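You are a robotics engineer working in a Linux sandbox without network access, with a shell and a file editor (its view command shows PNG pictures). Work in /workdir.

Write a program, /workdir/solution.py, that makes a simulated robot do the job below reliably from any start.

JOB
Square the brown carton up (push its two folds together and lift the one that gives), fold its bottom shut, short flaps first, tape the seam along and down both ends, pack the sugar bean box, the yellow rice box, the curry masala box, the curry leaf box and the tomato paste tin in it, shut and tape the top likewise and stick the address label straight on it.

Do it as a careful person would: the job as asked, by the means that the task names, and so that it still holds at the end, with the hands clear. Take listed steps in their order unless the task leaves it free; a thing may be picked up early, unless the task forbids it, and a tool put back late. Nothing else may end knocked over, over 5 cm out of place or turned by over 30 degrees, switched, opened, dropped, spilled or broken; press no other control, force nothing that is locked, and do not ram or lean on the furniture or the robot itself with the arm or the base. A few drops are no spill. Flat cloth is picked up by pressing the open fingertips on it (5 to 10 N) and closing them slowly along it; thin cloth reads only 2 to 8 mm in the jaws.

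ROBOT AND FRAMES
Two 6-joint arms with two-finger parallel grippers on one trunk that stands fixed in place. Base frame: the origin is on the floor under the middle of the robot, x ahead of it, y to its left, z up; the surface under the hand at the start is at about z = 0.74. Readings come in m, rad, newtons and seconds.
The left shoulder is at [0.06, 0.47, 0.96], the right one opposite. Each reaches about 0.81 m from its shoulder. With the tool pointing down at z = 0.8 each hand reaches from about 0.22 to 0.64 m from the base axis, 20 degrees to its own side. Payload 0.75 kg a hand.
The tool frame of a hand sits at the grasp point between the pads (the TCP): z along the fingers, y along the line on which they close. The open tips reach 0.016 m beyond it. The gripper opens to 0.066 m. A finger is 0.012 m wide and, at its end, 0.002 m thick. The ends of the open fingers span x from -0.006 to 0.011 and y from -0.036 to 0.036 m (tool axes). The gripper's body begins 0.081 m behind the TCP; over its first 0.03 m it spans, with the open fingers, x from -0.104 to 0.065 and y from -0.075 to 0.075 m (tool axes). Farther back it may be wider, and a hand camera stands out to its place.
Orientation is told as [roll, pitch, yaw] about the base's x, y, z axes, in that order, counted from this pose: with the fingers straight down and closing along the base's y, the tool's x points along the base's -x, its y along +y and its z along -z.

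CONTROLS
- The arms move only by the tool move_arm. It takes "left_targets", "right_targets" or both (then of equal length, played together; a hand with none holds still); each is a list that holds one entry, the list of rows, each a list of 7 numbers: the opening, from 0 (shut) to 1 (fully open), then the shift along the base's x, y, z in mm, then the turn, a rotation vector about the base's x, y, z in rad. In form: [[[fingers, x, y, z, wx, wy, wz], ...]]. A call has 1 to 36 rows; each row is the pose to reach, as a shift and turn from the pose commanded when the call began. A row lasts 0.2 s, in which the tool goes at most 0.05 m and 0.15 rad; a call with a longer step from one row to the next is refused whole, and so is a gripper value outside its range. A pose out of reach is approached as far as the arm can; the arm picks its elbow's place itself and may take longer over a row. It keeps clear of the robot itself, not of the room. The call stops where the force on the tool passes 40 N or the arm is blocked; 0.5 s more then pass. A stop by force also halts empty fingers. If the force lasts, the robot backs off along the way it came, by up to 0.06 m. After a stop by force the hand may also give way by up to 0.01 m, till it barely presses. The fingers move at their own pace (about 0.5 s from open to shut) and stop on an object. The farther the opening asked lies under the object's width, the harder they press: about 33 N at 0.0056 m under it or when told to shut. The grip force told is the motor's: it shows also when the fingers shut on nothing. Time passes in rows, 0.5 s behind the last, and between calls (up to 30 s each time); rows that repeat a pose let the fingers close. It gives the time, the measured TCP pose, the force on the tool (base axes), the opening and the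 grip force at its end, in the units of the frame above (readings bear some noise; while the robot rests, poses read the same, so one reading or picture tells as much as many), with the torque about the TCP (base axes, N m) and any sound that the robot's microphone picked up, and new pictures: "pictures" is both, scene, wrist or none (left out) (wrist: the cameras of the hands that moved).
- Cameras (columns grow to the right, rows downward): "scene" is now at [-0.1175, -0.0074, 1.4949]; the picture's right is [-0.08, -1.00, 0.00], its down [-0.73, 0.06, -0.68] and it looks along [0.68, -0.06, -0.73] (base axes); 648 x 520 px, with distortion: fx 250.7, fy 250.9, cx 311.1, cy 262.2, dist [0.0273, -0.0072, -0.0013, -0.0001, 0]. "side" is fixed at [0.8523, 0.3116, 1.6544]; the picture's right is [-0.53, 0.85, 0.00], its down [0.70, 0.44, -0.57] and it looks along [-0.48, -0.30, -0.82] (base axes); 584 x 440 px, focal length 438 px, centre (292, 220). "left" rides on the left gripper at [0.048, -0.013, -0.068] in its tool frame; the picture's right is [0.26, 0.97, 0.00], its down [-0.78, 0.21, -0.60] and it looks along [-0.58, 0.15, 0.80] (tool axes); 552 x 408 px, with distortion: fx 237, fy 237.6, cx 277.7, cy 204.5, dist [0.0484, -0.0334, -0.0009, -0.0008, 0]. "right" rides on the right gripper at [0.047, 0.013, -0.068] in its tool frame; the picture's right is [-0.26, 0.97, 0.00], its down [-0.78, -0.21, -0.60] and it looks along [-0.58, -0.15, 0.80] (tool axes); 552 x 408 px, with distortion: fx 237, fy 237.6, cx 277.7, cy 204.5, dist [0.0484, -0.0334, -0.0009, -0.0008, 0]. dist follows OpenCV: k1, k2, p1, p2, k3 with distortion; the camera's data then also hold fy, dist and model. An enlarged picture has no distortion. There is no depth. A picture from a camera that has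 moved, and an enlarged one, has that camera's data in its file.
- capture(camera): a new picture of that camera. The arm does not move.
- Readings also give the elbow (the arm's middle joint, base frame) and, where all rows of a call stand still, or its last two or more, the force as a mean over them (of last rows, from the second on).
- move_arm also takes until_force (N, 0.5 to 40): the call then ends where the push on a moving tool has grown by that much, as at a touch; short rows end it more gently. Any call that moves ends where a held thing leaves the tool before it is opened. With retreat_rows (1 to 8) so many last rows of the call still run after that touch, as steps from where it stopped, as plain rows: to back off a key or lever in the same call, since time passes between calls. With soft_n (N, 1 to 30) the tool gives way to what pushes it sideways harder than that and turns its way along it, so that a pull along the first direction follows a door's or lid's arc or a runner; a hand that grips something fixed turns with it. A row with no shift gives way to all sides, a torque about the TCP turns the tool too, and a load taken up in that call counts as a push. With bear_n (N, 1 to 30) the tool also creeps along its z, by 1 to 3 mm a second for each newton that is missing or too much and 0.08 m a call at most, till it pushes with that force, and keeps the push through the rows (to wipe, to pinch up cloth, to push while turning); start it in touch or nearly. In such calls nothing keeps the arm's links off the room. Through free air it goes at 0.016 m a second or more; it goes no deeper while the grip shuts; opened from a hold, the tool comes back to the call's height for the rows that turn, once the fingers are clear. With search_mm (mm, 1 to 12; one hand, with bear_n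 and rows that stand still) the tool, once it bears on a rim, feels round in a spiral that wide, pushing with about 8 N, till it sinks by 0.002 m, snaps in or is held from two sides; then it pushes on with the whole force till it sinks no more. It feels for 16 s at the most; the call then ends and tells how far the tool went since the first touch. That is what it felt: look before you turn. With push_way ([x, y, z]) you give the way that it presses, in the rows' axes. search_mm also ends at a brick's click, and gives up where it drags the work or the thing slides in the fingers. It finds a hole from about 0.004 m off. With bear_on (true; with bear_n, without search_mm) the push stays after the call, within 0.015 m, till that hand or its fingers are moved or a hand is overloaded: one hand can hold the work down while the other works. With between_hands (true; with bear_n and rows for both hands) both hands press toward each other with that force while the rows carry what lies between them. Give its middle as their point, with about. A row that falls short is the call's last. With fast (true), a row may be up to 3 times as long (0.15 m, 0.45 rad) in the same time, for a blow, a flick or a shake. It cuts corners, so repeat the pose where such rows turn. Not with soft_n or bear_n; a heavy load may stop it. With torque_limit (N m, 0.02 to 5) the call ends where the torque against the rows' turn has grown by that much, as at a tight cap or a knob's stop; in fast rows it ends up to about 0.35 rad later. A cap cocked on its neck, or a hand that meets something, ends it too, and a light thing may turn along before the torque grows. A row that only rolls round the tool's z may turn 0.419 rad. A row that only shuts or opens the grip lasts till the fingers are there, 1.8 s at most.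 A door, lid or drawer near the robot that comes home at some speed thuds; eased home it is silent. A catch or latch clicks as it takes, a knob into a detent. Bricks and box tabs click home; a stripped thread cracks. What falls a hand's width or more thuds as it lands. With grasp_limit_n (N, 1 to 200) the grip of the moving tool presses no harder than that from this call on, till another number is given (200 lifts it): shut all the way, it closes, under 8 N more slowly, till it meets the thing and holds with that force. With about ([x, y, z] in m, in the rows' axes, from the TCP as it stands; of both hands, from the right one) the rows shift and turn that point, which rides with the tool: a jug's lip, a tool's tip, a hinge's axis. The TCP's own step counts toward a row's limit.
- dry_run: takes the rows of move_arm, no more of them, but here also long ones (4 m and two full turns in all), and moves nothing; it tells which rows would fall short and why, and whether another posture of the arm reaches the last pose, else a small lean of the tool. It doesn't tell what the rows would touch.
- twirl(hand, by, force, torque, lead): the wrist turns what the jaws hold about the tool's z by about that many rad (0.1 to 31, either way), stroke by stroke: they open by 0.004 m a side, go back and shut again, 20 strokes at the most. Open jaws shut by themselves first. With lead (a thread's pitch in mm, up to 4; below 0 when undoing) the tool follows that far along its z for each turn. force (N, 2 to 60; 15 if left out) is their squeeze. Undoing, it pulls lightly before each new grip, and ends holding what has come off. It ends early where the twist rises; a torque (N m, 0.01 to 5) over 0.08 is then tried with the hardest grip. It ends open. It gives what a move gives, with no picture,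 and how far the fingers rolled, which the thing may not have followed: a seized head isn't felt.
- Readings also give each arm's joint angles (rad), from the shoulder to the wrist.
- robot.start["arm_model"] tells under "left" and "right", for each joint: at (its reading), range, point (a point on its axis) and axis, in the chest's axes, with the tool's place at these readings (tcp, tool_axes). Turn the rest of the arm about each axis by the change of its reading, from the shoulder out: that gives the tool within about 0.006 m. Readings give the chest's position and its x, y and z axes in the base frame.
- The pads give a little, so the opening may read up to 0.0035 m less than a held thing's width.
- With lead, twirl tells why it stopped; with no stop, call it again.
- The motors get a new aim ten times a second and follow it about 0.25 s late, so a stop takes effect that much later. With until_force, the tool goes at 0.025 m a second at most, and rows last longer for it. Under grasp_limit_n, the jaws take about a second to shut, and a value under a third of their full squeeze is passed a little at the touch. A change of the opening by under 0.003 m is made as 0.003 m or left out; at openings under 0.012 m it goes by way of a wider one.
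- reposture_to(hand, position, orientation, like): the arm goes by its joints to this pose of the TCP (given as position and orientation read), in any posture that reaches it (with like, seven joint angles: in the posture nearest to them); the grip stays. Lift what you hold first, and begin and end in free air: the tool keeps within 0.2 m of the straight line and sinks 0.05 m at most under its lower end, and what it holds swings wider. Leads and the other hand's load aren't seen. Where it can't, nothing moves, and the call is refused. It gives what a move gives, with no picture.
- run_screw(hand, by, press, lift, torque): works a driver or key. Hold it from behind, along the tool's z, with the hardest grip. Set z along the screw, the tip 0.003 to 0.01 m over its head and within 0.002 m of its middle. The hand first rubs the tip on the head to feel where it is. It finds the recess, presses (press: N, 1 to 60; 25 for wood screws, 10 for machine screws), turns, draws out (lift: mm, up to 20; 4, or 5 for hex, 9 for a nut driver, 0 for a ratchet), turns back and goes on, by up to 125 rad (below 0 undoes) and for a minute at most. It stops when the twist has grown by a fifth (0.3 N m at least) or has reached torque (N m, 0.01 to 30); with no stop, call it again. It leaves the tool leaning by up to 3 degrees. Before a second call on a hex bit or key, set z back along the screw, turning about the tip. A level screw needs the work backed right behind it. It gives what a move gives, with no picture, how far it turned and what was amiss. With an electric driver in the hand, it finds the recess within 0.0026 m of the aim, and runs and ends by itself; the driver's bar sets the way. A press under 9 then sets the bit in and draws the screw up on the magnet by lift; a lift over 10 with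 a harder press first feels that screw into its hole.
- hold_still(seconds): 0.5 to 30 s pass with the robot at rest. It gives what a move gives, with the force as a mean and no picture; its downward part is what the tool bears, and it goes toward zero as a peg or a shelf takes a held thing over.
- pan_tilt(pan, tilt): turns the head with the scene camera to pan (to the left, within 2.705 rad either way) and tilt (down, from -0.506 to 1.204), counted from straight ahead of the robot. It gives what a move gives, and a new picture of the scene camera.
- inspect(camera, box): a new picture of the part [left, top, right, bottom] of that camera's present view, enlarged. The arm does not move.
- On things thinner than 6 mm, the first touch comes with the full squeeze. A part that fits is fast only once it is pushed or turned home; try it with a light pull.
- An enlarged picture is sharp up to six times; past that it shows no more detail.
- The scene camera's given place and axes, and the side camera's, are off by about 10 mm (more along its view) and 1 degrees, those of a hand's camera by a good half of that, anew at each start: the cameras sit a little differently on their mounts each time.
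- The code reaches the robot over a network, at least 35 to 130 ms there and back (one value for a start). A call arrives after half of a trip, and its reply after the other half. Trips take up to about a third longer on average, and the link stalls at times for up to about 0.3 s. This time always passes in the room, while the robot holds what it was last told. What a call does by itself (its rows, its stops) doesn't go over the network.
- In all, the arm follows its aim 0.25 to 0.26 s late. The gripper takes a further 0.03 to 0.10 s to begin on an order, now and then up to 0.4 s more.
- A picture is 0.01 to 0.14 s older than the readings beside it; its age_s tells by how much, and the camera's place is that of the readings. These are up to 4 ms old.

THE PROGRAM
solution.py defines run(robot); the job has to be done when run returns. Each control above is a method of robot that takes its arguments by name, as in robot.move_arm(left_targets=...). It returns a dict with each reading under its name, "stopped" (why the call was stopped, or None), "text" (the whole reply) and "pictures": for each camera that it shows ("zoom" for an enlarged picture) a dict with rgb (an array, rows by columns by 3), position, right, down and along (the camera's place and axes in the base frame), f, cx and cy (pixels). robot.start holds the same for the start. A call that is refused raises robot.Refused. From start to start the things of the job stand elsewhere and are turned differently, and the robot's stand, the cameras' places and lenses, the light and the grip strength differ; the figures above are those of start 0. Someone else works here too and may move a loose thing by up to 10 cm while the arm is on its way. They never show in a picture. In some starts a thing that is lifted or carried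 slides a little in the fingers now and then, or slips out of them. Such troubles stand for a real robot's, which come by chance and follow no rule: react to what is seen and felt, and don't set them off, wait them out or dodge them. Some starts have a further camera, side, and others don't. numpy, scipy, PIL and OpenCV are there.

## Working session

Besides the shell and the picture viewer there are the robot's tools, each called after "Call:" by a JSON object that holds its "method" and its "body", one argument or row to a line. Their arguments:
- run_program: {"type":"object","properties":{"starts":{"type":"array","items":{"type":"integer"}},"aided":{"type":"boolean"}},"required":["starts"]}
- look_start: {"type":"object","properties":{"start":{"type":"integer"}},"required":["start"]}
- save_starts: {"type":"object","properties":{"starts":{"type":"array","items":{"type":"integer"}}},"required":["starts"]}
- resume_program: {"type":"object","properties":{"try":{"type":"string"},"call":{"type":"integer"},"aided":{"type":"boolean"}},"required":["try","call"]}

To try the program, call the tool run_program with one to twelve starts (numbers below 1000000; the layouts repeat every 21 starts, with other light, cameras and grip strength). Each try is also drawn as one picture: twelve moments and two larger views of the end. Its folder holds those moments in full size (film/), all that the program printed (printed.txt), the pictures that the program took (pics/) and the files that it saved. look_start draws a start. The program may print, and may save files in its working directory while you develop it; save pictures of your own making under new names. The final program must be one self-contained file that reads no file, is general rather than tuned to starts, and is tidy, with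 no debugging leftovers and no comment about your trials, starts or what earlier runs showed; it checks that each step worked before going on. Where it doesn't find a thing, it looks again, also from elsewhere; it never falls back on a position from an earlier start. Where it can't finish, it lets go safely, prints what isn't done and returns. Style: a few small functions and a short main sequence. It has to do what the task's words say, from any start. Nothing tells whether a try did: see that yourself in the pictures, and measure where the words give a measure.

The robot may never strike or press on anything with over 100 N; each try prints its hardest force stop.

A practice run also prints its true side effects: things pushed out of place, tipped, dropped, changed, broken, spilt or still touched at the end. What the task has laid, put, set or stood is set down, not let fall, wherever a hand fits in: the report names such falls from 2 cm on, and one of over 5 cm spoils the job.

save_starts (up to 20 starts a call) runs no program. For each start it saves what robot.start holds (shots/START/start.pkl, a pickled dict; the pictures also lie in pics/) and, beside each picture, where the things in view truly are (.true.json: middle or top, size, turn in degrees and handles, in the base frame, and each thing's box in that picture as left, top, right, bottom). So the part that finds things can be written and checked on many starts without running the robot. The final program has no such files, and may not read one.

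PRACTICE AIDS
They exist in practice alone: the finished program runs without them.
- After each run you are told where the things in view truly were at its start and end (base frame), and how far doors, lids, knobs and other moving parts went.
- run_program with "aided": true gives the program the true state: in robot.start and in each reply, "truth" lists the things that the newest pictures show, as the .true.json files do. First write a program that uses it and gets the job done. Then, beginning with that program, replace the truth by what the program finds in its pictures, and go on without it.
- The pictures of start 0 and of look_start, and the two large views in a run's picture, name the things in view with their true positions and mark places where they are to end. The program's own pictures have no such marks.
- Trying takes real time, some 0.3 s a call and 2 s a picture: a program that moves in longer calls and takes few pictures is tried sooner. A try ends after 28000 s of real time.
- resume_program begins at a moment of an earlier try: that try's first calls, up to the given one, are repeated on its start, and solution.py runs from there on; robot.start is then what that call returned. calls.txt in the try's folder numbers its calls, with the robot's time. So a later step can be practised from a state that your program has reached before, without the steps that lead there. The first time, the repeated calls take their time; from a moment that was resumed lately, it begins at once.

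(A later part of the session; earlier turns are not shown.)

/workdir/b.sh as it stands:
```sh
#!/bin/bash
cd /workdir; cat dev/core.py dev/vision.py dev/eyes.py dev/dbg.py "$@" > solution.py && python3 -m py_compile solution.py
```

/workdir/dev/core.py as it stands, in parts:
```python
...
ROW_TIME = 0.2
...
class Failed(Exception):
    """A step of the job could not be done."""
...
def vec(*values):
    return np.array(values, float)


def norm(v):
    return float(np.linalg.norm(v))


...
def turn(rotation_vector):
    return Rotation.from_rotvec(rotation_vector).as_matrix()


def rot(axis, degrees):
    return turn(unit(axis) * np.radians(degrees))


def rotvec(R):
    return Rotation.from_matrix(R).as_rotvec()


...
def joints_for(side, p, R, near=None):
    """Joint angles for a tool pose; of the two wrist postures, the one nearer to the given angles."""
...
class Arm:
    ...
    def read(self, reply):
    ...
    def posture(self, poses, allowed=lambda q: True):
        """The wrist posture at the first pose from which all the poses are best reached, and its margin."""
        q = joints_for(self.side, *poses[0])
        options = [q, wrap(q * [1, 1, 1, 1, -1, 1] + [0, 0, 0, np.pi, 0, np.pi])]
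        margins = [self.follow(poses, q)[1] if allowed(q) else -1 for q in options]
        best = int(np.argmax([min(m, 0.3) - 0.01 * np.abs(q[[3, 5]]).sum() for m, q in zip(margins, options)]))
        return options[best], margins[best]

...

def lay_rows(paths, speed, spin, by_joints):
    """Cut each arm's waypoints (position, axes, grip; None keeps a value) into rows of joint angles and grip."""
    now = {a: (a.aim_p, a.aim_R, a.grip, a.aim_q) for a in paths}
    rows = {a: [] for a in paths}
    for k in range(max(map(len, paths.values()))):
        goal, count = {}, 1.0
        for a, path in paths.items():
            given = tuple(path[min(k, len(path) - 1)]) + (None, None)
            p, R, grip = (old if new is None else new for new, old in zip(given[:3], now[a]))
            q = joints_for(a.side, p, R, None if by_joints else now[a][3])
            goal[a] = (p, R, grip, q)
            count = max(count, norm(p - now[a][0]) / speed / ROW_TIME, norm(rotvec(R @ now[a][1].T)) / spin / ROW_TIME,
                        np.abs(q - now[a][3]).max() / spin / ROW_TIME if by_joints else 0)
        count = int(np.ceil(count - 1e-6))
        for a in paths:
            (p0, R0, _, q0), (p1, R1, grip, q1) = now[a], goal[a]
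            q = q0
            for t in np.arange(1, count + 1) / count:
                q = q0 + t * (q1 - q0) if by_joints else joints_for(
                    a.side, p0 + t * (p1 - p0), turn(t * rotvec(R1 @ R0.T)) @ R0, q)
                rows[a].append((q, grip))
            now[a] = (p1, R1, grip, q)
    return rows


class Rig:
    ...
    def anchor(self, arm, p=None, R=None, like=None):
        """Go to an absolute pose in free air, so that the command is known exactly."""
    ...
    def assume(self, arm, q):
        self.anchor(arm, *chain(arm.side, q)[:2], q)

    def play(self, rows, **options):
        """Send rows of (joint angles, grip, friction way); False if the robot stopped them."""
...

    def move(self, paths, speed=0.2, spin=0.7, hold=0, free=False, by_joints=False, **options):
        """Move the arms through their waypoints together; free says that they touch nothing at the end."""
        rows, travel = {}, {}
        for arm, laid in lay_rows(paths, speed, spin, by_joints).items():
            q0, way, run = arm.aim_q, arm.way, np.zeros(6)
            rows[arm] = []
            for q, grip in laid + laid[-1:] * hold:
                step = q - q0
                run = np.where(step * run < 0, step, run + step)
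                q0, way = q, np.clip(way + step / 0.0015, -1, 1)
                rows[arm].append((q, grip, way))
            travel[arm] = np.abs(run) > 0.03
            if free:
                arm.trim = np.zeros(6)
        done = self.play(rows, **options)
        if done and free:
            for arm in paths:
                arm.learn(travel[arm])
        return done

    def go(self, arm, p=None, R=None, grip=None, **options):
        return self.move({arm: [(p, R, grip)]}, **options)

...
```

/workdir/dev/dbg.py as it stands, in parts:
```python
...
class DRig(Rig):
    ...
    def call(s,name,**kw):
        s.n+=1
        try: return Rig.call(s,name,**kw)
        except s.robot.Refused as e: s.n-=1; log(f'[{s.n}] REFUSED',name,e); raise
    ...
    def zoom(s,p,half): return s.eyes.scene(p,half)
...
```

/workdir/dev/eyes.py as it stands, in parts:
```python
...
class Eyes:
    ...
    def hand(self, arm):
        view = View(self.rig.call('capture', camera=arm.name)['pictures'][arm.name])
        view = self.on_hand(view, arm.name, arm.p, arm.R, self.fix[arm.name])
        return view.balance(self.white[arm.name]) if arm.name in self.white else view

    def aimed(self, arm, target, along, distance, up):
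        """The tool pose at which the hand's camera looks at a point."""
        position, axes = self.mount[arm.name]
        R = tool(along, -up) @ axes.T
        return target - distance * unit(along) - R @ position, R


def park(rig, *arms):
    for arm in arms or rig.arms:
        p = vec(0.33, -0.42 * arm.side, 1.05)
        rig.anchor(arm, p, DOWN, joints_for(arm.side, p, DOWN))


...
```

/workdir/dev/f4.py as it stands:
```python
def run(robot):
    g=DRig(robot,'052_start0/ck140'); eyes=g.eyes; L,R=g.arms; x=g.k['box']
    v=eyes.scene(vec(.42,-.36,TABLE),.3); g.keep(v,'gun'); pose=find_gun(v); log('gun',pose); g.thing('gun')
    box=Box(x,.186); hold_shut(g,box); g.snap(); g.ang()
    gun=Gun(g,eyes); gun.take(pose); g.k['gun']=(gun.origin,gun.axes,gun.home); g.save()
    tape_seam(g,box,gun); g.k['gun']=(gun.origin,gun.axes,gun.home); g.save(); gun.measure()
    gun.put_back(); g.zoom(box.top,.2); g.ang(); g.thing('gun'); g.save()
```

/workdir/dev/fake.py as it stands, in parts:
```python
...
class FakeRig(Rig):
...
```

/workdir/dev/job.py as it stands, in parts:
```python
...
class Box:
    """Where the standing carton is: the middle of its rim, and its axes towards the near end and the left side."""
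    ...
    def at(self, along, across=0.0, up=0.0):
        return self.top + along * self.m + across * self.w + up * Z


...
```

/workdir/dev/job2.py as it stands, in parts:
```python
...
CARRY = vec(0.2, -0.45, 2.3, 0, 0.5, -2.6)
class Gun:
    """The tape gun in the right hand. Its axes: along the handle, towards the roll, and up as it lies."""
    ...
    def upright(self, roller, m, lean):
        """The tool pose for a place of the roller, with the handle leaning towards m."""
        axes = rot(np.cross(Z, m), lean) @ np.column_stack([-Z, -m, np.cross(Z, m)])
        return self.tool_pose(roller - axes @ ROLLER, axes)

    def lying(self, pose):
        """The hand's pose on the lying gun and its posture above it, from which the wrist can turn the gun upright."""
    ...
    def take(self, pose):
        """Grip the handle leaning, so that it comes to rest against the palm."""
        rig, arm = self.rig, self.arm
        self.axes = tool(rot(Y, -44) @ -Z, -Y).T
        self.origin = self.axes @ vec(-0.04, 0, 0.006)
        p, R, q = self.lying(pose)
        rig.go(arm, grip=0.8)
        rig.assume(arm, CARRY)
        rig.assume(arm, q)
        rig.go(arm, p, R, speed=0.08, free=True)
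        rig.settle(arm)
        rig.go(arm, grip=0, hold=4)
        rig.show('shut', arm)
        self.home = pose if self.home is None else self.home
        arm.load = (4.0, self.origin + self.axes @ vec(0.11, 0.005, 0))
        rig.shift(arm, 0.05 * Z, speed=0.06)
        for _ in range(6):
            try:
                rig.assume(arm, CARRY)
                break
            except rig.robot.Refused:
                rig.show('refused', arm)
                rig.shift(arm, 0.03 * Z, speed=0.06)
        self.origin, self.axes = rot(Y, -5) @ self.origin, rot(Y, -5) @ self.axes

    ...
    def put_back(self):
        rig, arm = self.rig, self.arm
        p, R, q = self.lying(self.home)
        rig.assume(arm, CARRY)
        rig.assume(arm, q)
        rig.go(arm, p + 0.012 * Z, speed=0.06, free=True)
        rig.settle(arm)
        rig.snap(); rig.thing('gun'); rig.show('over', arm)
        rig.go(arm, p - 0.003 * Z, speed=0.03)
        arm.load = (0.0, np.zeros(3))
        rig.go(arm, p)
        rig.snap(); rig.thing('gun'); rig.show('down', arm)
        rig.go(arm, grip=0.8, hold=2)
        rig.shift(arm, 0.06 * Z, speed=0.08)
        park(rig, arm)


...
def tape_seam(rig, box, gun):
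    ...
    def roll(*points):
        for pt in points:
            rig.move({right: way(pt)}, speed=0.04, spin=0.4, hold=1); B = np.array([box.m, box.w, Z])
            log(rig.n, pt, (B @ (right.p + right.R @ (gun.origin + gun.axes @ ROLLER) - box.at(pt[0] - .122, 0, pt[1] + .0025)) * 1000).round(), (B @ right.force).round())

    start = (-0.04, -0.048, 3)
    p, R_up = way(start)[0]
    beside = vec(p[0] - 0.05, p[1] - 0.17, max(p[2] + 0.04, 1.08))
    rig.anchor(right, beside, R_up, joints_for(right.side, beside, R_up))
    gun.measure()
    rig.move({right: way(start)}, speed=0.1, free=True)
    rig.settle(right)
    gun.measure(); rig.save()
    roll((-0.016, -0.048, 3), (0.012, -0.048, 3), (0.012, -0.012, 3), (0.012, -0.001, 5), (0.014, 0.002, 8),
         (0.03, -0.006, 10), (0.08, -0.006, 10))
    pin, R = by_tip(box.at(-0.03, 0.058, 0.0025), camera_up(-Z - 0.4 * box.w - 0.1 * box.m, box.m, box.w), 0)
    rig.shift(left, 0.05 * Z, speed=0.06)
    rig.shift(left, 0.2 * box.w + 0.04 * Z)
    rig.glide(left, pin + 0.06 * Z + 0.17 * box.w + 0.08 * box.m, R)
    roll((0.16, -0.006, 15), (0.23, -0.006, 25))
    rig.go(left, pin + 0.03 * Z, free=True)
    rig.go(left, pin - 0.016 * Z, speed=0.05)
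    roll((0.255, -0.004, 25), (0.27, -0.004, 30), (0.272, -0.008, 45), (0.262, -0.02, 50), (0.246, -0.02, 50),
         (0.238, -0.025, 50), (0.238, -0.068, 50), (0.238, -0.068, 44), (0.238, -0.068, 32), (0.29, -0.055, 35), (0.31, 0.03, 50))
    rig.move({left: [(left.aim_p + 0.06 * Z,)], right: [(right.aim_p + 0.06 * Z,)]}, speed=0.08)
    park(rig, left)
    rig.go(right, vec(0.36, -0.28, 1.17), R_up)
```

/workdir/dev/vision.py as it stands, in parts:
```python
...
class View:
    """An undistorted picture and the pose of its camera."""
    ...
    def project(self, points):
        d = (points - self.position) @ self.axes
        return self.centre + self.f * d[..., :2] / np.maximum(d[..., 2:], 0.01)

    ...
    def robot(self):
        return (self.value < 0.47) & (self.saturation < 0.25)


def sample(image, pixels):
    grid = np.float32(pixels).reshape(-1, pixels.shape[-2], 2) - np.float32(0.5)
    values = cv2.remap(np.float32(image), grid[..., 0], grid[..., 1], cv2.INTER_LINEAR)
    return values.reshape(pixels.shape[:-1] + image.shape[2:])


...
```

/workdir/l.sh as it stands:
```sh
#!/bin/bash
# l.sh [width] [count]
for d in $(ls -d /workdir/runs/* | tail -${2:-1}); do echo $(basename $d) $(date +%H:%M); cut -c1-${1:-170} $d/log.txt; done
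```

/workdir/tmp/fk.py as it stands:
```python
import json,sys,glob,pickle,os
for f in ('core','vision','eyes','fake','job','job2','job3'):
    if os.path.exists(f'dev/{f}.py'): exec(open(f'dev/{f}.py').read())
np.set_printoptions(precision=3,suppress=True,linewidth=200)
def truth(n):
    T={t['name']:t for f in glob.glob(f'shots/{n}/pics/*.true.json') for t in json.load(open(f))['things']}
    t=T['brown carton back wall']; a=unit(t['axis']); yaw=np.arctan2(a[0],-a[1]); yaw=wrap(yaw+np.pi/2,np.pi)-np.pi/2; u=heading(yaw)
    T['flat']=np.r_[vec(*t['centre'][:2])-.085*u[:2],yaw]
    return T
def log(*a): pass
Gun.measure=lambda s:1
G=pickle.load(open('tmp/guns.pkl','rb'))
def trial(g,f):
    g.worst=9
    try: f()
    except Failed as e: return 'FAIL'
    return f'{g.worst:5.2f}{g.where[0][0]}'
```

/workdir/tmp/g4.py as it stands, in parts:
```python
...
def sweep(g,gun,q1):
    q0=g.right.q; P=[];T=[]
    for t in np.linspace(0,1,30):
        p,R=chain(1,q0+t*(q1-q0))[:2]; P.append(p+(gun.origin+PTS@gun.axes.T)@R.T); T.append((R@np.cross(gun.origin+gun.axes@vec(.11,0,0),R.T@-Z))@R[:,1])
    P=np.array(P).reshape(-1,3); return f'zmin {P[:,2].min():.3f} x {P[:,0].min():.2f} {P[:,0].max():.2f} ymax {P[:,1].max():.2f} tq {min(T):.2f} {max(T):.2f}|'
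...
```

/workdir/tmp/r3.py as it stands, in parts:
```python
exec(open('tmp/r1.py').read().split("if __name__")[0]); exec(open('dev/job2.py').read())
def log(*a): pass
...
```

```bash
cd /workdir && ./l.sh; python3 mont.py last '*zoom,*right' 2 600
```

```text
055_start0 02:43
tiny ok [ 0.01 -0.38  2.37 -2.59 -0.51 -0.69]
tiny ok [ 0.01 -0.47  2.12 -2.77 -0.8  -0.47]
[163] REFUSED reposture_to it found no way there; nothing moved
carry refused it found no way there; nothing moved
tiny ok [ 0.33 -0.69  2.21 -3.08 -0.86 -0.01]
[165] REFUSED reposture_to it found no way there; nothing moved
carry refused it found no way there; nothing moved
tiny ok [ 0.33 -0.69  2.17 -3.08 -0.89 -0.01]
[167] REFUSED reposture_to it found no way there; nothing moved
carry refused it found no way there; nothing moved
/workdir/runs/055_start0 2
```

View /workdir/tmp/m.png

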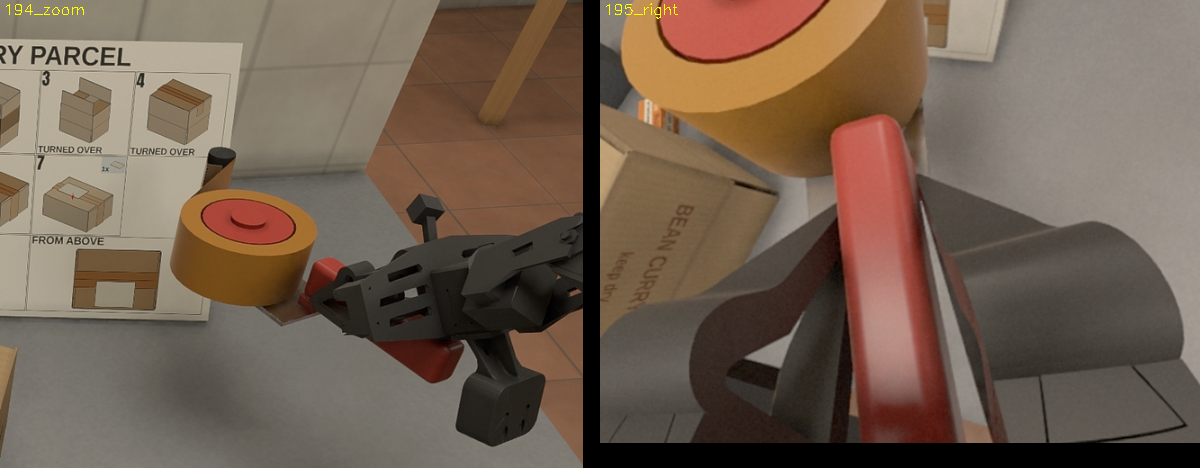

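```bash
cd /workdir && cat > tmp/g5.py <<'EOF'
exec(open('tmp/fk.py').read())
for b in (Box(vec(.362,-.045,np.radians(160)),.186),Box(vec(.39,-.04,np.radians(160)),.1025)):
    g=FakeRig(); g.robot.Refused=RuntimeError; gun=Gun(g,None); gun.take(G[11])
    for along,up,lean in ((-.04,-.048,3),(.012,0,5),(.08,0,10),(.23,0,25),(.272,0,45),(.238,-.068,50),(.238,-.068,32),(.31,.03,50)):
        print(along,joints_for(1,*gun.upright(b.at(along-.122,0,up),b.m,lean)))
EOF
python3 tmp/g5.py
```

```text
-0.04 [ 0.525  0.507  0.968  0.454  1.1   -0.806]
0.012 [ 0.632  0.363  1.036  0.353  1.11  -0.676]
0.08 [ 0.832  0.181  1.305  0.16   0.938 -0.501]
0.23 [ 1.433  0.1    1.473 -0.582  0.957  0.236]
0.272 [ 1.762  0.302  1.386 -1.013  1.215  0.493]
0.238 [ 1.74   0.358  1.604 -1.18   1.107  0.715]
0.238 [ 1.548  0.178  1.652 -0.875  0.875  0.546]
0.31 [ 1.871  0.425  1.162 -1.058  1.389  0.42 ]
-0.04 [ 0.506  0.628  1.039  0.52   0.938 -0.931]
0.012 [ 0.607  0.45   1.178  0.425  0.907 -0.807]
0.08 [ 0.792  0.272  1.455  0.239  0.71  -0.62 ]
0.23 [ 1.366  0.169  1.662 -0.681  0.708  0.369]
0.272 [ 1.698  0.372  1.566 -1.118  1.039  0.702]
0.238 [ 1.675  0.494  1.694 -1.327  0.982  0.942]
0.238 [ 1.479  0.3    1.774 -1.069  0.684  0.781]
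0.31 [ 1.812  0.46   1.387 -1.123  1.216  0.631]
```

```bash
cd /workdir && grep -n by_joints dev/*.py | grep -v "core" ; python3 - <<'EOF'
s=open('dev/core.py').read()
s=s.replace("def lay_rows(paths, speed, spin, by_joints):","def lay_rows(paths, speed, spin):")
s=s.replace("""            q = joints_for(a.side, p, R, None if by_joints else now[a][3])
            goal[a] = (p, R, grip, q)
            count = max(count, norm(p - now[a][0]) / speed / ROW_TIME, norm(rotvec(R @ now[a][1].T)) / spin / ROW_TIME,
                        np.abs(q - now[a][3]).max() / spin / ROW_TIME if by_joints else 0)
""","""            goal[a] = (p, R, grip)
            count = max(count, norm(p - now[a][0]) / speed / ROW_TIME, norm(rotvec(R @ now[a][1].T)) / spin / ROW_TIME)
""")
s=s.replace("""            (p0, R0, _, q0), (p1, R1, grip, q1) = now[a], goal[a]
            q = q0
            for t in np.arange(1, count + 1) / count:
                q = q0 + t * (q1 - q0) if by_joints else joints_for(
                    a.side, p0 + t * (p1 - p0), turn(t * rotvec(R1 @ R0.T)) @ R0, q)
""","""            (p0, R0, _, q), (p1, R1, grip) = now[a], goal[a]
            for t in np.arange(1, count + 1) / count:
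                q = joints_for(a.side, p0 + t * (p1 - p0), turn(t * rotvec(R1 @ R0.T)) @ R0, q)
""")
s=s.replace("free=False, by_joints=False, **options","free=False, **options").replace("lay_rows(paths, speed, spin, by_joints).items()","lay_rows(paths, speed, spin).items()")
s=s.replace('''    def go(self, arm, p=None''','''    def sweep(self, arm, q):
        """Go straight by the joints, which may take the wrist through its stretched posture."""
        change = q - arm.aim_q
        count = int(np.abs(change * [2, 2, 2, 1, 1, 1]).max() / 0.1) + 1
        arm.trim = np.zeros(6)
        self.play({arm: [(q - k / count * change, arm.grip, np.sign(change)) for k in reversed(range(count))]})
        if norm(arm.q - q) > 0.3:
            raise Failed(f'the {arm.name} arm did not reach its posture')

    def go(self, arm, p=None''')
open('dev/core.py','w').write(s)
s=open('dev/job2.py').read()
a=s.index("        for _ in range(6):"); b=s.index("        self.origin, self.axes = rot(Y, -5)")
s=s[:a]+"        rig.sweep(arm, CARRY)\n"+s[b:]
s=s.replace("""        p, R, q = self.lying(self.home)
        rig.assume(arm, CARRY)
        rig.assume(arm, q)
""","""        p, R, q = self.lying(self.home)
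        rig.sweep(arm, CARRY)
        rig.sweep(arm, q)
""")
s=s.replace("rig.anchor(right, beside, R_up, joints_for(right.side, beside, R_up))","rig.sweep(right, joints_for(right.side, beside, R_up))")
open('dev/job2.py','w').write(s)
EOF
./b.sh dev/job.py dev/job2.py dev/f4.py
```

```text
dev/e13.py:10:    g.go(R,p,Rt,by_joints=True,spin=.5,free=True); g.show('up',R)
```

Call:
{"method": "resume_program", "body": {
  "try": "052_start0",
  "call": 140,
  "aided": true
}}

```text
start 0: the program ran to its end; ended at 309 s after 61 calls; force stops 0; side effects: none; picture: runs/056_start0/film.png
truly, at the start (base frame, m): brown carton middle [0.35, -0.03, 0.742], turned -81.0 degrees; sugar bean box middle [0.329, 0.158, 0.761], turned 20.0 degrees; brown carton inside top [0.306, -0.037, 0.828], turned -81.0 degrees; yellow rice box middle [0.282, 0.334, 0.761], turned -127.0 degrees; curry masala box middle [0.521, 0.071, 0.755], turned 15.0 degrees; curry leaf box middle [0.45, 0.199, 0.754], turned -3.0 degrees; tomato paste tin middle [0.252, -0.398, 0.759], turned -117.0 degrees; address label middle [0.581, 0.265, 0.815], turned -123.0 degrees; brown carton left wall middle [0.344, 0.005, 0.749], turned to 2.0 degrees (shut 90.0, open 0.0); brown carton front bottom flap middle [0.257, -0.045, 0.742], turned to 0.0 degrees (shut 90.0, open 0.0); brown carton left bottom flap middle [0.255, -0.01, 0.749], turned to 0.0 degrees (shut 90.0, open 0.0); brown carton back wall middle [0.378, -0.197, 0.752], turned to 178.0 degrees (shut 90.0, open 0.0); brown carton left top flap middle [0.433, 0.02, 0.749], turned to 0.0 degrees (shut 90.0, open 0.0); brown carton front top flap middle [0.442, -0.014, 0.742], turned to 0.0 degrees (shut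 90.0, open 0.0); brown carton back bottom flap middle [0.285, -0.213, 0.752], turned to 0.0 degrees (shut 90.0, open 0.0); brown carton back top flap middle [0.47, -0.182, 0.752], turned to 0.0 degrees (shut 90.0, open 0.0)
truly, at the end (base frame, m): brown carton middle [0.316, -0.128, 0.876], turned -22.0 degrees; sugar bean box middle [0.33, 0.17, 0.761], turned 11.0 degrees; brown carton inside top [0.348, -0.047, 0.921], turned -22.0 degrees; yellow rice box middle [0.282, 0.334, 0.761], turned -127.0 degrees; curry masala box middle [0.523, 0.071, 0.755], turned 15.0 degrees; curry leaf box middle [0.45, 0.199, 0.754], turned -3.0 degrees; tomato paste tin middle [0.252, -0.398, 0.759], turned -117.0 degrees; address label middle [0.581, 0.265, 0.815], turned -123.0 degrees; red tape gun middle [0.437, -0.388, 0.769], turned 19.0 degrees; brown carton front bottom flap middle [0.332, -0.088, 0.927], turned to 90.2 degrees (shut 90.0, open 0.0); brown carton right bottom flap middle [0.424, -0.076, 0.92], turned to 94.1 degrees (shut 90.0, open 0.0); brown carton front top flap middle [0.316, -0.127, 0.783], turned to 1.4 degrees (shut 90.0, open 0.0); brown carton right wall middle [0.464, -0.093, 0.876], turned to 88.1 degrees (shut 90.0, open 0.0); label feeder middle [0.603, 0.251, 0.777], turned -123.0 degrees; brown carton left bottom flap middle [0.277, -0.021, 0.923], turned to 90.8 degrees (shut 90.0, open 0.0); brown carton back wall middle [0.385, 0.031, 0.876], turned to 91.9 degrees (shut 90.0, open 0.0)
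truly, parts that move: brown carton left wall turns from 90 (shut) to 0 (open) degrees: 2 at the start, 2 to 89.2 on the way, 88.1 at the end; brown carton front bottom flap turns from 90 (shut) to 0 (open) degrees: 0 at the start, 0 to 90.3 on the way, 90.2 at the end; brown carton left bottom flap turns from 90 (shut) to 0 (open) degrees: 0 at the start, 0 to 91.1 on the way, 90.8 at the end; brown carton back wall turns from 90 (shut) to 0 (open) degrees: 178 at the start, 90.8 to 178 on the way, 91.9 at the end; brown carton left top flap turns from 90 (shut) to 0 (open) degrees: 0 at the start, 0 to 0 on the way, -0 at the end; brown carton front top flap turns from 90 (shut) to 0 (open) degrees: 0 at the start, 0 to 1.5 on the way, 1.4 at the end; brown carton back bottom flap turns from 90 (shut) to 0 (open) degrees: 0 at the start, 0 to 90.4 on the way, 90.3 at the end; brown carton back top flap turns from 90 (shut) to 0 (open) degrees: 0 at the start, -2 to 1.7 on the way, -1.9 at the end
```

```bash
cd /workdir && ./l.sh; python3 mont.py last './fit*.png,*zoom' 4 460; ls runs/056*/pics | grep png | tr '\n' ' '
```

```text
056_start0 02:46
gun [ 0.3659 -0.4284  0.3357]
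[141] gun [[[0.436, -0.388, 0.769], 19.0, 0]]
[145] hold l p[ 0.279 -0.017  0.942] dp[ 2 -4 14] dR[-1.7 -0.8 -0.3] f[-1 -2 16] w0.0654 q[ 1.2  0.5  1.3 -0.2  1.1 -2.2]
[146]  fbf=88 ftf=1 kbf=90 kw=91 lbf=90 ltf=-0 lw=89 rbf=94 ([0.319, -0.129, 0.876], -22.0, 90)
[151] shut r p[ 0.405 -0.414  0.762] dp[ 2  1 -1] dR[-0.4 -0.2  0.4] f[-3  0  3] w0.022 q[ 0.   0.5  2.6 -0.4 -0.7 -3. ]
checkpoint 153
gun [2.6 0.8 1.3] [-0.1 -2.2  0. ] 0.43
gun [ 0.8  0.  -1.1] [0.1 1.  0. ] 0.72
checkpoint 159
160 (-0.016, -0.048, 3) [ 4.  2. -1.] [-7. 10. -1.]
[161]  text: ['heard: rip']
161 (0.012, -0.048, 3) [-16.  -3.  -1.] [-11.   9.  -1.]
[162]  text: ['heard: rip']
162 (0.012, -0.012, 3) [-15.  -5.   1.] [  1.  -9. -10.]
163 (0.012, -0.001, 5) [-8. -2.  4.] [-3. -0. -8.]
164 (0.014, 0.002, 8) [-9. -1.  2.] [-9.  9.  2.]
[165]  text: ['heard: rip']
165 (0.03, -0.006, 10) [-22.  -2.  11.] [-10.   9.   4.]
[166]  text: ['heard: rip']
166 (0.08, -0.006, 10) [-4.  6. 14.] [-5.  8.  6.]
[170]  text: ['heard: rip, rip']
170 (0.16, -0.006, 15) [-5.  4. 14.] [-1.  8.  7.]
[171]  text: ['heard: rip, rip']
171 (0.23, -0.006, 25) [-7.  5. 14.] [-1. -6. -1.]
[174]  text: ['heard: rip']
174 (0.255, -0.004, 25) [1. 1. 3.] [-3. -7. -6.]
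175 (0.27, -0.004, 30) [1. 1. 3.] [-4. -6. -8.]
176 (0.272, -0.008, 45) [2. 1. 2.] [-5. -7. -7.]
177 (0.262, -0.02, 50) [2. 1. 1.] [-0.  2. -2.]
178 (0.246, -0.02, 50) [ 8.  2. -3.] [ 9.  8. -3.]
[179]  text: ['heard: rip']
179 (0.238, -0.025, 50) [12.  2. -5.] [10.  9. -3.]
180 (0.238, -0.068, 50) [11.  2. -2.] [ 5.  1. -1.]
181 (0.238, -0.068, 44) [14.  3. -0.] [10.  7. -2.]
182 (0.238, -0.068, 32) [24.  6.  7.] [12.  6.  1.]
183 (0.29, -0.055, 35) [3. 2. 2.] [-5. -7. -6.]
[184]  text: ['heard: snap']
184 (0.31, 0.03, 50) [1. 0. 3.] [-7. -8. -8.]
checkpoint 187
gun [-0.4  1.   0.3] [-0.2  1.6  0. ] 0.45
[194] gun [[[0.436, -0.387, 0.78], 18.0, 5]]
[194] over r p[ 0.401 -0.414  0.772] dp[ 0  0 -1] dR[-0.5 -0.2  0.4] f[-4  2  0] w0.022 q[-0.   0.5  2.6 -0.5 -0.8 -3. ]
[197] gun [[[0.436, -0.388, 0.772], 18.0, 5]]
[197] down r p[ 0.403 -0.415  0.762] dp[ 2 -1  1] dR[-0.2 -0.6 -0.1] f[ 4  0 -5] w0.022 q[-0.   0.5  2.6 -0.5 -0.8 -3. ]
[201]  fbf=90 ftf=1 kw=92 lbf=91 rbf=94 rw=88 ([0.316, -0.128, 0.876], -22.0, 90)
[201] gun [[[0.437, -0.388, 0.769], 19.0, 0]]
checkpoint 201
/workdir/runs/056_start0 9
172_zoom.png 173_zoom.png 178_scene.png 188_zoom.png 192_zoom.png 225_zoom.png 232_scene.png 235_scene.png 239_zoom.png 
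```

```bash
cd /workdir && python3 mont.py last './fit*.png,239_zoom' 4 460
```

```text
/workdir/runs/056_start0 4
```

View /workdir/tmp/m.png

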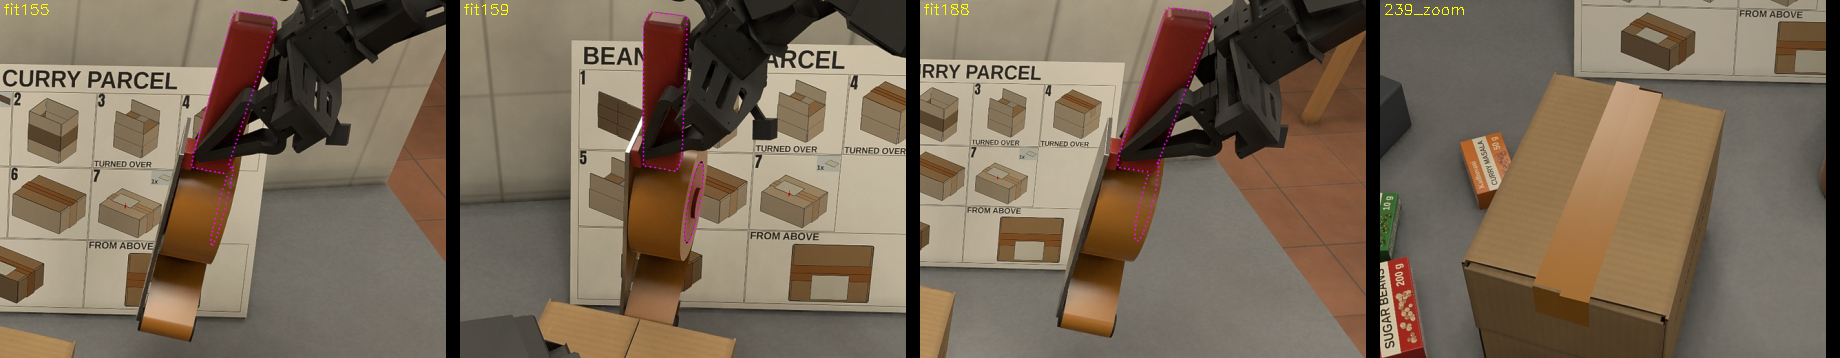

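View /workdir/runs/056_start0/film.png

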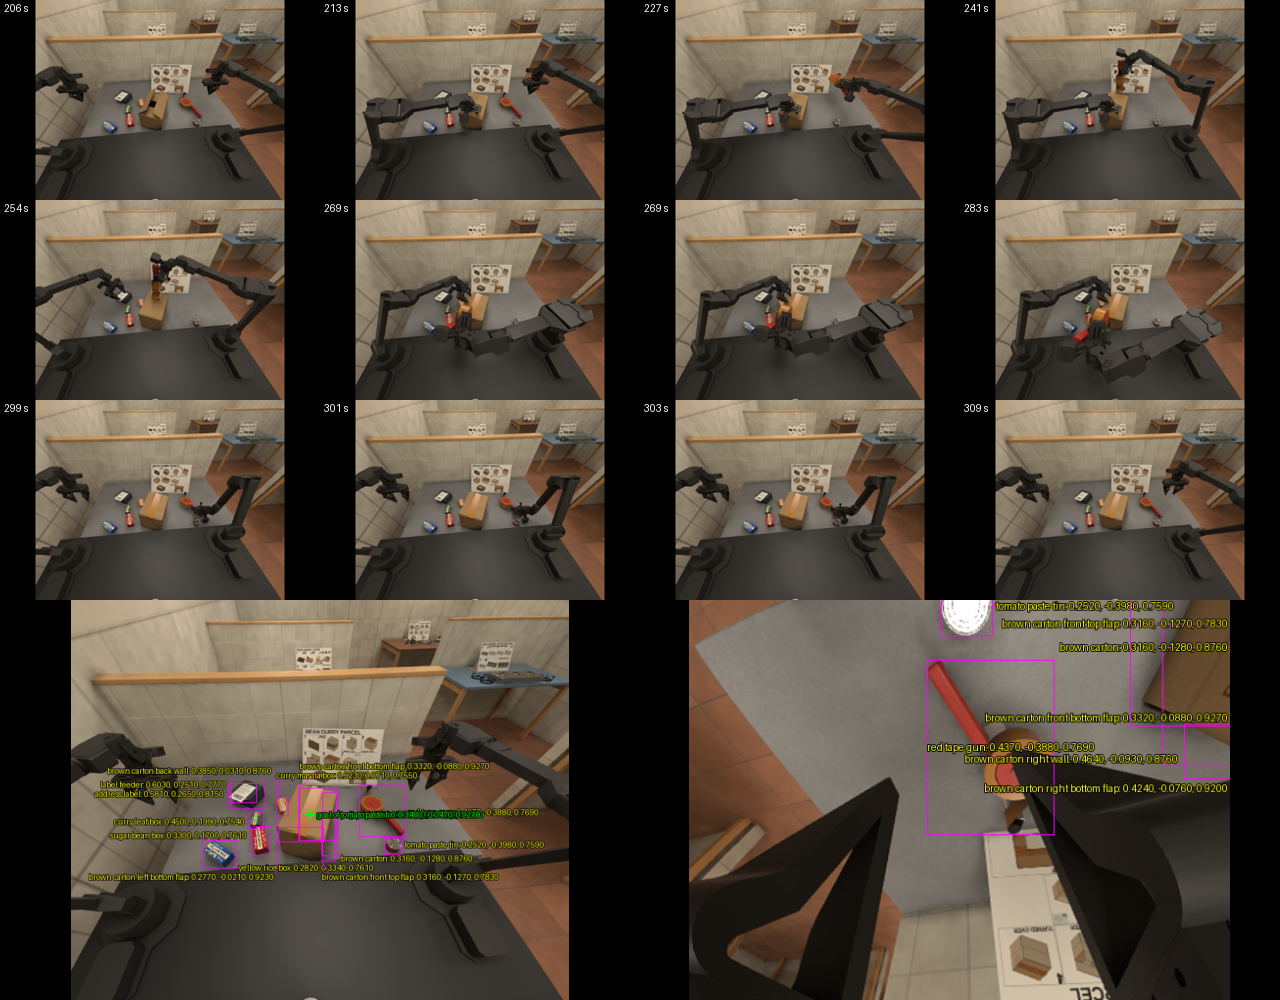

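```bash
cd /workdir && cat >> dev/dbg.py <<'EOF'
def unfold(v,box,W=.0005):
    """near wall, top and far wall rectified, with cm ticks"""
    a=np.arange(-.09,.09,W); ims=[]
    for kind,r in (('far',np.arange(-.1,0,W)),('top',np.arange(-.122,.122,W)),('near',np.arange(0,-.1,-W))):
        A,B=np.meshgrid(a,r)
        P=box.top-A[...,None]*box.w+(B[...,None]*box.m+.0025*Z if kind=='top' else (B[...,None]+.0025)*Z+(.122 if kind=='near' else -.122)*box.m)
        im=np.clip(sample(v.rgb,v.project(P))*1.5,0,255).astype(np.uint8)[...,::-1].copy()
        for k in range(0,len(r),int(round(.01/W))): im[k if kind!='far' else -1-k,:8]=255
        im[0]=(0,255,0); ims.append(im)
    return np.vstack(ims)
def hand_look(g,arm,target,along,dist=.25):
    for up in (Z,-Z,Y,-Y,X,-X):
        p,R=g.eyes.aimed(arm,target,along,dist,up); q,m=arm.posture([(p,R)])
        if m>.05: g.anchor(arm,p,R,q); v=g.eyes.hand(arm); park(g,arm); return v
def side_view(g):
    v=View(g.call('inspect',camera='side',box=[150,60,450,290])['pictures']['zoom']); return v
EOF
python3 - <<'EOF'
s=open('dev/job2.py').read()
s=s.replace("""(0.262, -0.02, 50), (0.246, -0.02, 50),
         (0.238, -0.025, 50), (0.238, -0.068, 50), (0.238, -0.068, 44), (0.238, -0.068, 32), (0.29, -0.055, 35), (0.31, 0.03, 50))""","""(0.262, -0.02, 50), (0.246, -0.02, 50),
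         (0.231, -0.022, 50), (0.231, -0.045, 50), (0.231, -0.068, 50), (0.231, -0.068, 44), (0.234, -0.068, 38), (0.238, -0.068, 32), (0.29, -0.055, 35), (0.31, 0.03, 50))""")
open('dev/job2.py','w').write(s)
EOF
cat > dev/f5.py <<'EOF'
def run(robot):
    g=DRig(robot,'056_start0/ck201'); eyes=g.eyes; L,R=g.arms
    box=Box(g.k['box']+[-.002,.001,0],.186)
    v=g.zoom(box.top,.2); s=View(g.call('inspect',camera='side',box=[150,60,450,290])['pictures']['zoom'])
    cv2.imwrite('un.png',np.hstack([unfold(v,box),unfold(s,box)]))
EOF
./b.sh dev/job.py dev/job2.py dev/f5.py
```

```text
(no output)
```

Call:
{"method": "resume_program", "body": {
  "try": "056_start0",
  "call": 201
}}

```text
start 0: the program ran to its end; ended at 309 s after 2 calls; force stops 0; side effects: none; picture: runs/057_start0/film.png
truly, at the start (base frame, m): brown carton middle [0.35, -0.03, 0.742], turned -81.0 degrees; sugar bean box middle [0.329, 0.158, 0.761], turned 20.0 degrees; brown carton inside top [0.306, -0.037, 0.828], turned -81.0 degrees; yellow rice box middle [0.282, 0.334, 0.761], turned -127.0 degrees; curry masala box middle [0.521, 0.071, 0.755], turned 15.0 degrees; curry leaf box middle [0.45, 0.199, 0.754], turned -3.0 degrees; tomato paste tin middle [0.252, -0.398, 0.759], turned -117.0 degrees; address label middle [0.581, 0.265, 0.815], turned -123.0 degrees; brown carton left wall middle [0.344, 0.005, 0.749], turned to 2.0 degrees (shut 90.0, open 0.0); brown carton front bottom flap middle [0.257, -0.045, 0.742], turned to 0.0 degrees (shut 90.0, open 0.0); brown carton left bottom flap middle [0.255, -0.01, 0.749], turned to 0.0 degrees (shut 90.0, open 0.0); brown carton back wall middle [0.378, -0.197, 0.752], turned to 178.0 degrees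 (shut 90.0, open 0.0); brown carton left top flap middle [0.433, 0.02, 0.749], turned to 0.0 degrees (shut 90.0, open 0.0); brown carton front top flap middle [0.442, -0.014, 0.742], turned to 0.0 degrees (shut 90.0, open 0.0); brown carton back bottom flap middle [0.285, -0.213, 0.752], turned to 0.0 degrees (shut 90.0, open 0.0); brown carton back top flap middle [0.47, -0.182, 0.752], turned to 0.0 degrees (shut 90.0, open 0.0)
truly, at the end (base frame, m): brown carton middle [0.316, -0.128, 0.876], turned -22.0 degrees; sugar bean box middle [0.33, 0.17, 0.761], turned 11.0 degrees; brown carton inside top [0.348, -0.047, 0.921], turned -22.0 degrees; yellow rice box middle [0.282, 0.334, 0.761], turned -127.0 degrees; curry masala box middle [0.523, 0.071, 0.755], turned 15.0 degrees; curry leaf box middle [0.45, 0.199, 0.754], turned -3.0 degrees; tomato paste tin middle [0.252, -0.398, 0.759], turned -117.0 degrees; address label middle [0.581, 0.265, 0.815], turned -123.0 degrees; red tape gun middle [0.437, -0.388, 0.769], turned 19.0 degrees; brown carton front bottom flap middle [0.332, -0.088, 0.927], turned to 90.2 degrees (shut 90.0, open 0.0); brown carton right bottom flap middle [0.424, -0.076, 0.92], turned to 94.1 degrees (shut 90.0, open 0.0); brown carton front top flap middle [0.316, -0.127, 0.783], turned to 1.4 degrees (shut 90.0, open 0.0); brown carton right wall middle [0.464, -0.093, 0.876], turned to 88.1 degrees (shut 90.0, open 0.0); brown carton left bottom flap middle [0.277, -0.021, 0.923], turned to 90.8 degrees (shut 90.0, open 0.0); label feeder middle [0.603, 0.251, 0.777], turned -123.0 degrees; brown carton back wall middle [0.385, 0.031, 0.876], turned to 91.9 degrees (shut 90.0, open 0.0)
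truly, parts that move: brown carton left wall turns from 90 (shut) to 0 (open) degrees: 2 at the start, 2 to 89.2 on the way, 88.1 at the end; brown carton front bottom flap turns from 90 (shut) to 0 (open) degrees: 0 at the start, 0 to 90.3 on the way, 90.2 at the end; brown carton left bottom flap turns from 90 (shut) to 0 (open) degrees: 0 at the start, 0 to 91.1 on the way, 90.8 at the end; brown carton back wall turns from 90 (shut) to 0 (open) degrees: 178 at the start, 90.8 to 178 on the way, 91.9 at the end; brown carton left top flap turns from 90 (shut) to 0 (open) degrees: 0 at the start, 0 to 0 on the way, -0 at the end; brown carton front top flap turns from 90 (shut) to 0 (open) degrees: 0 at the start, 0 to 1.5 on the way, 1.4 at the end; brown carton back bottom flap turns from 90 (shut) to 0 (open) degrees: 0 at the start, 0 to 90.4 on the way, 90.3 at the end; brown carton back top flap turns from 90 (shut) to 0 (open) degrees: 0 at the start, -2 to 1.7 on the way, -1.9 at the end
```

```bash
cd /workdir && python3 mont.py last './un.png,*zoom' 3 700
```

```text
/workdir/runs/057_start0 4
```

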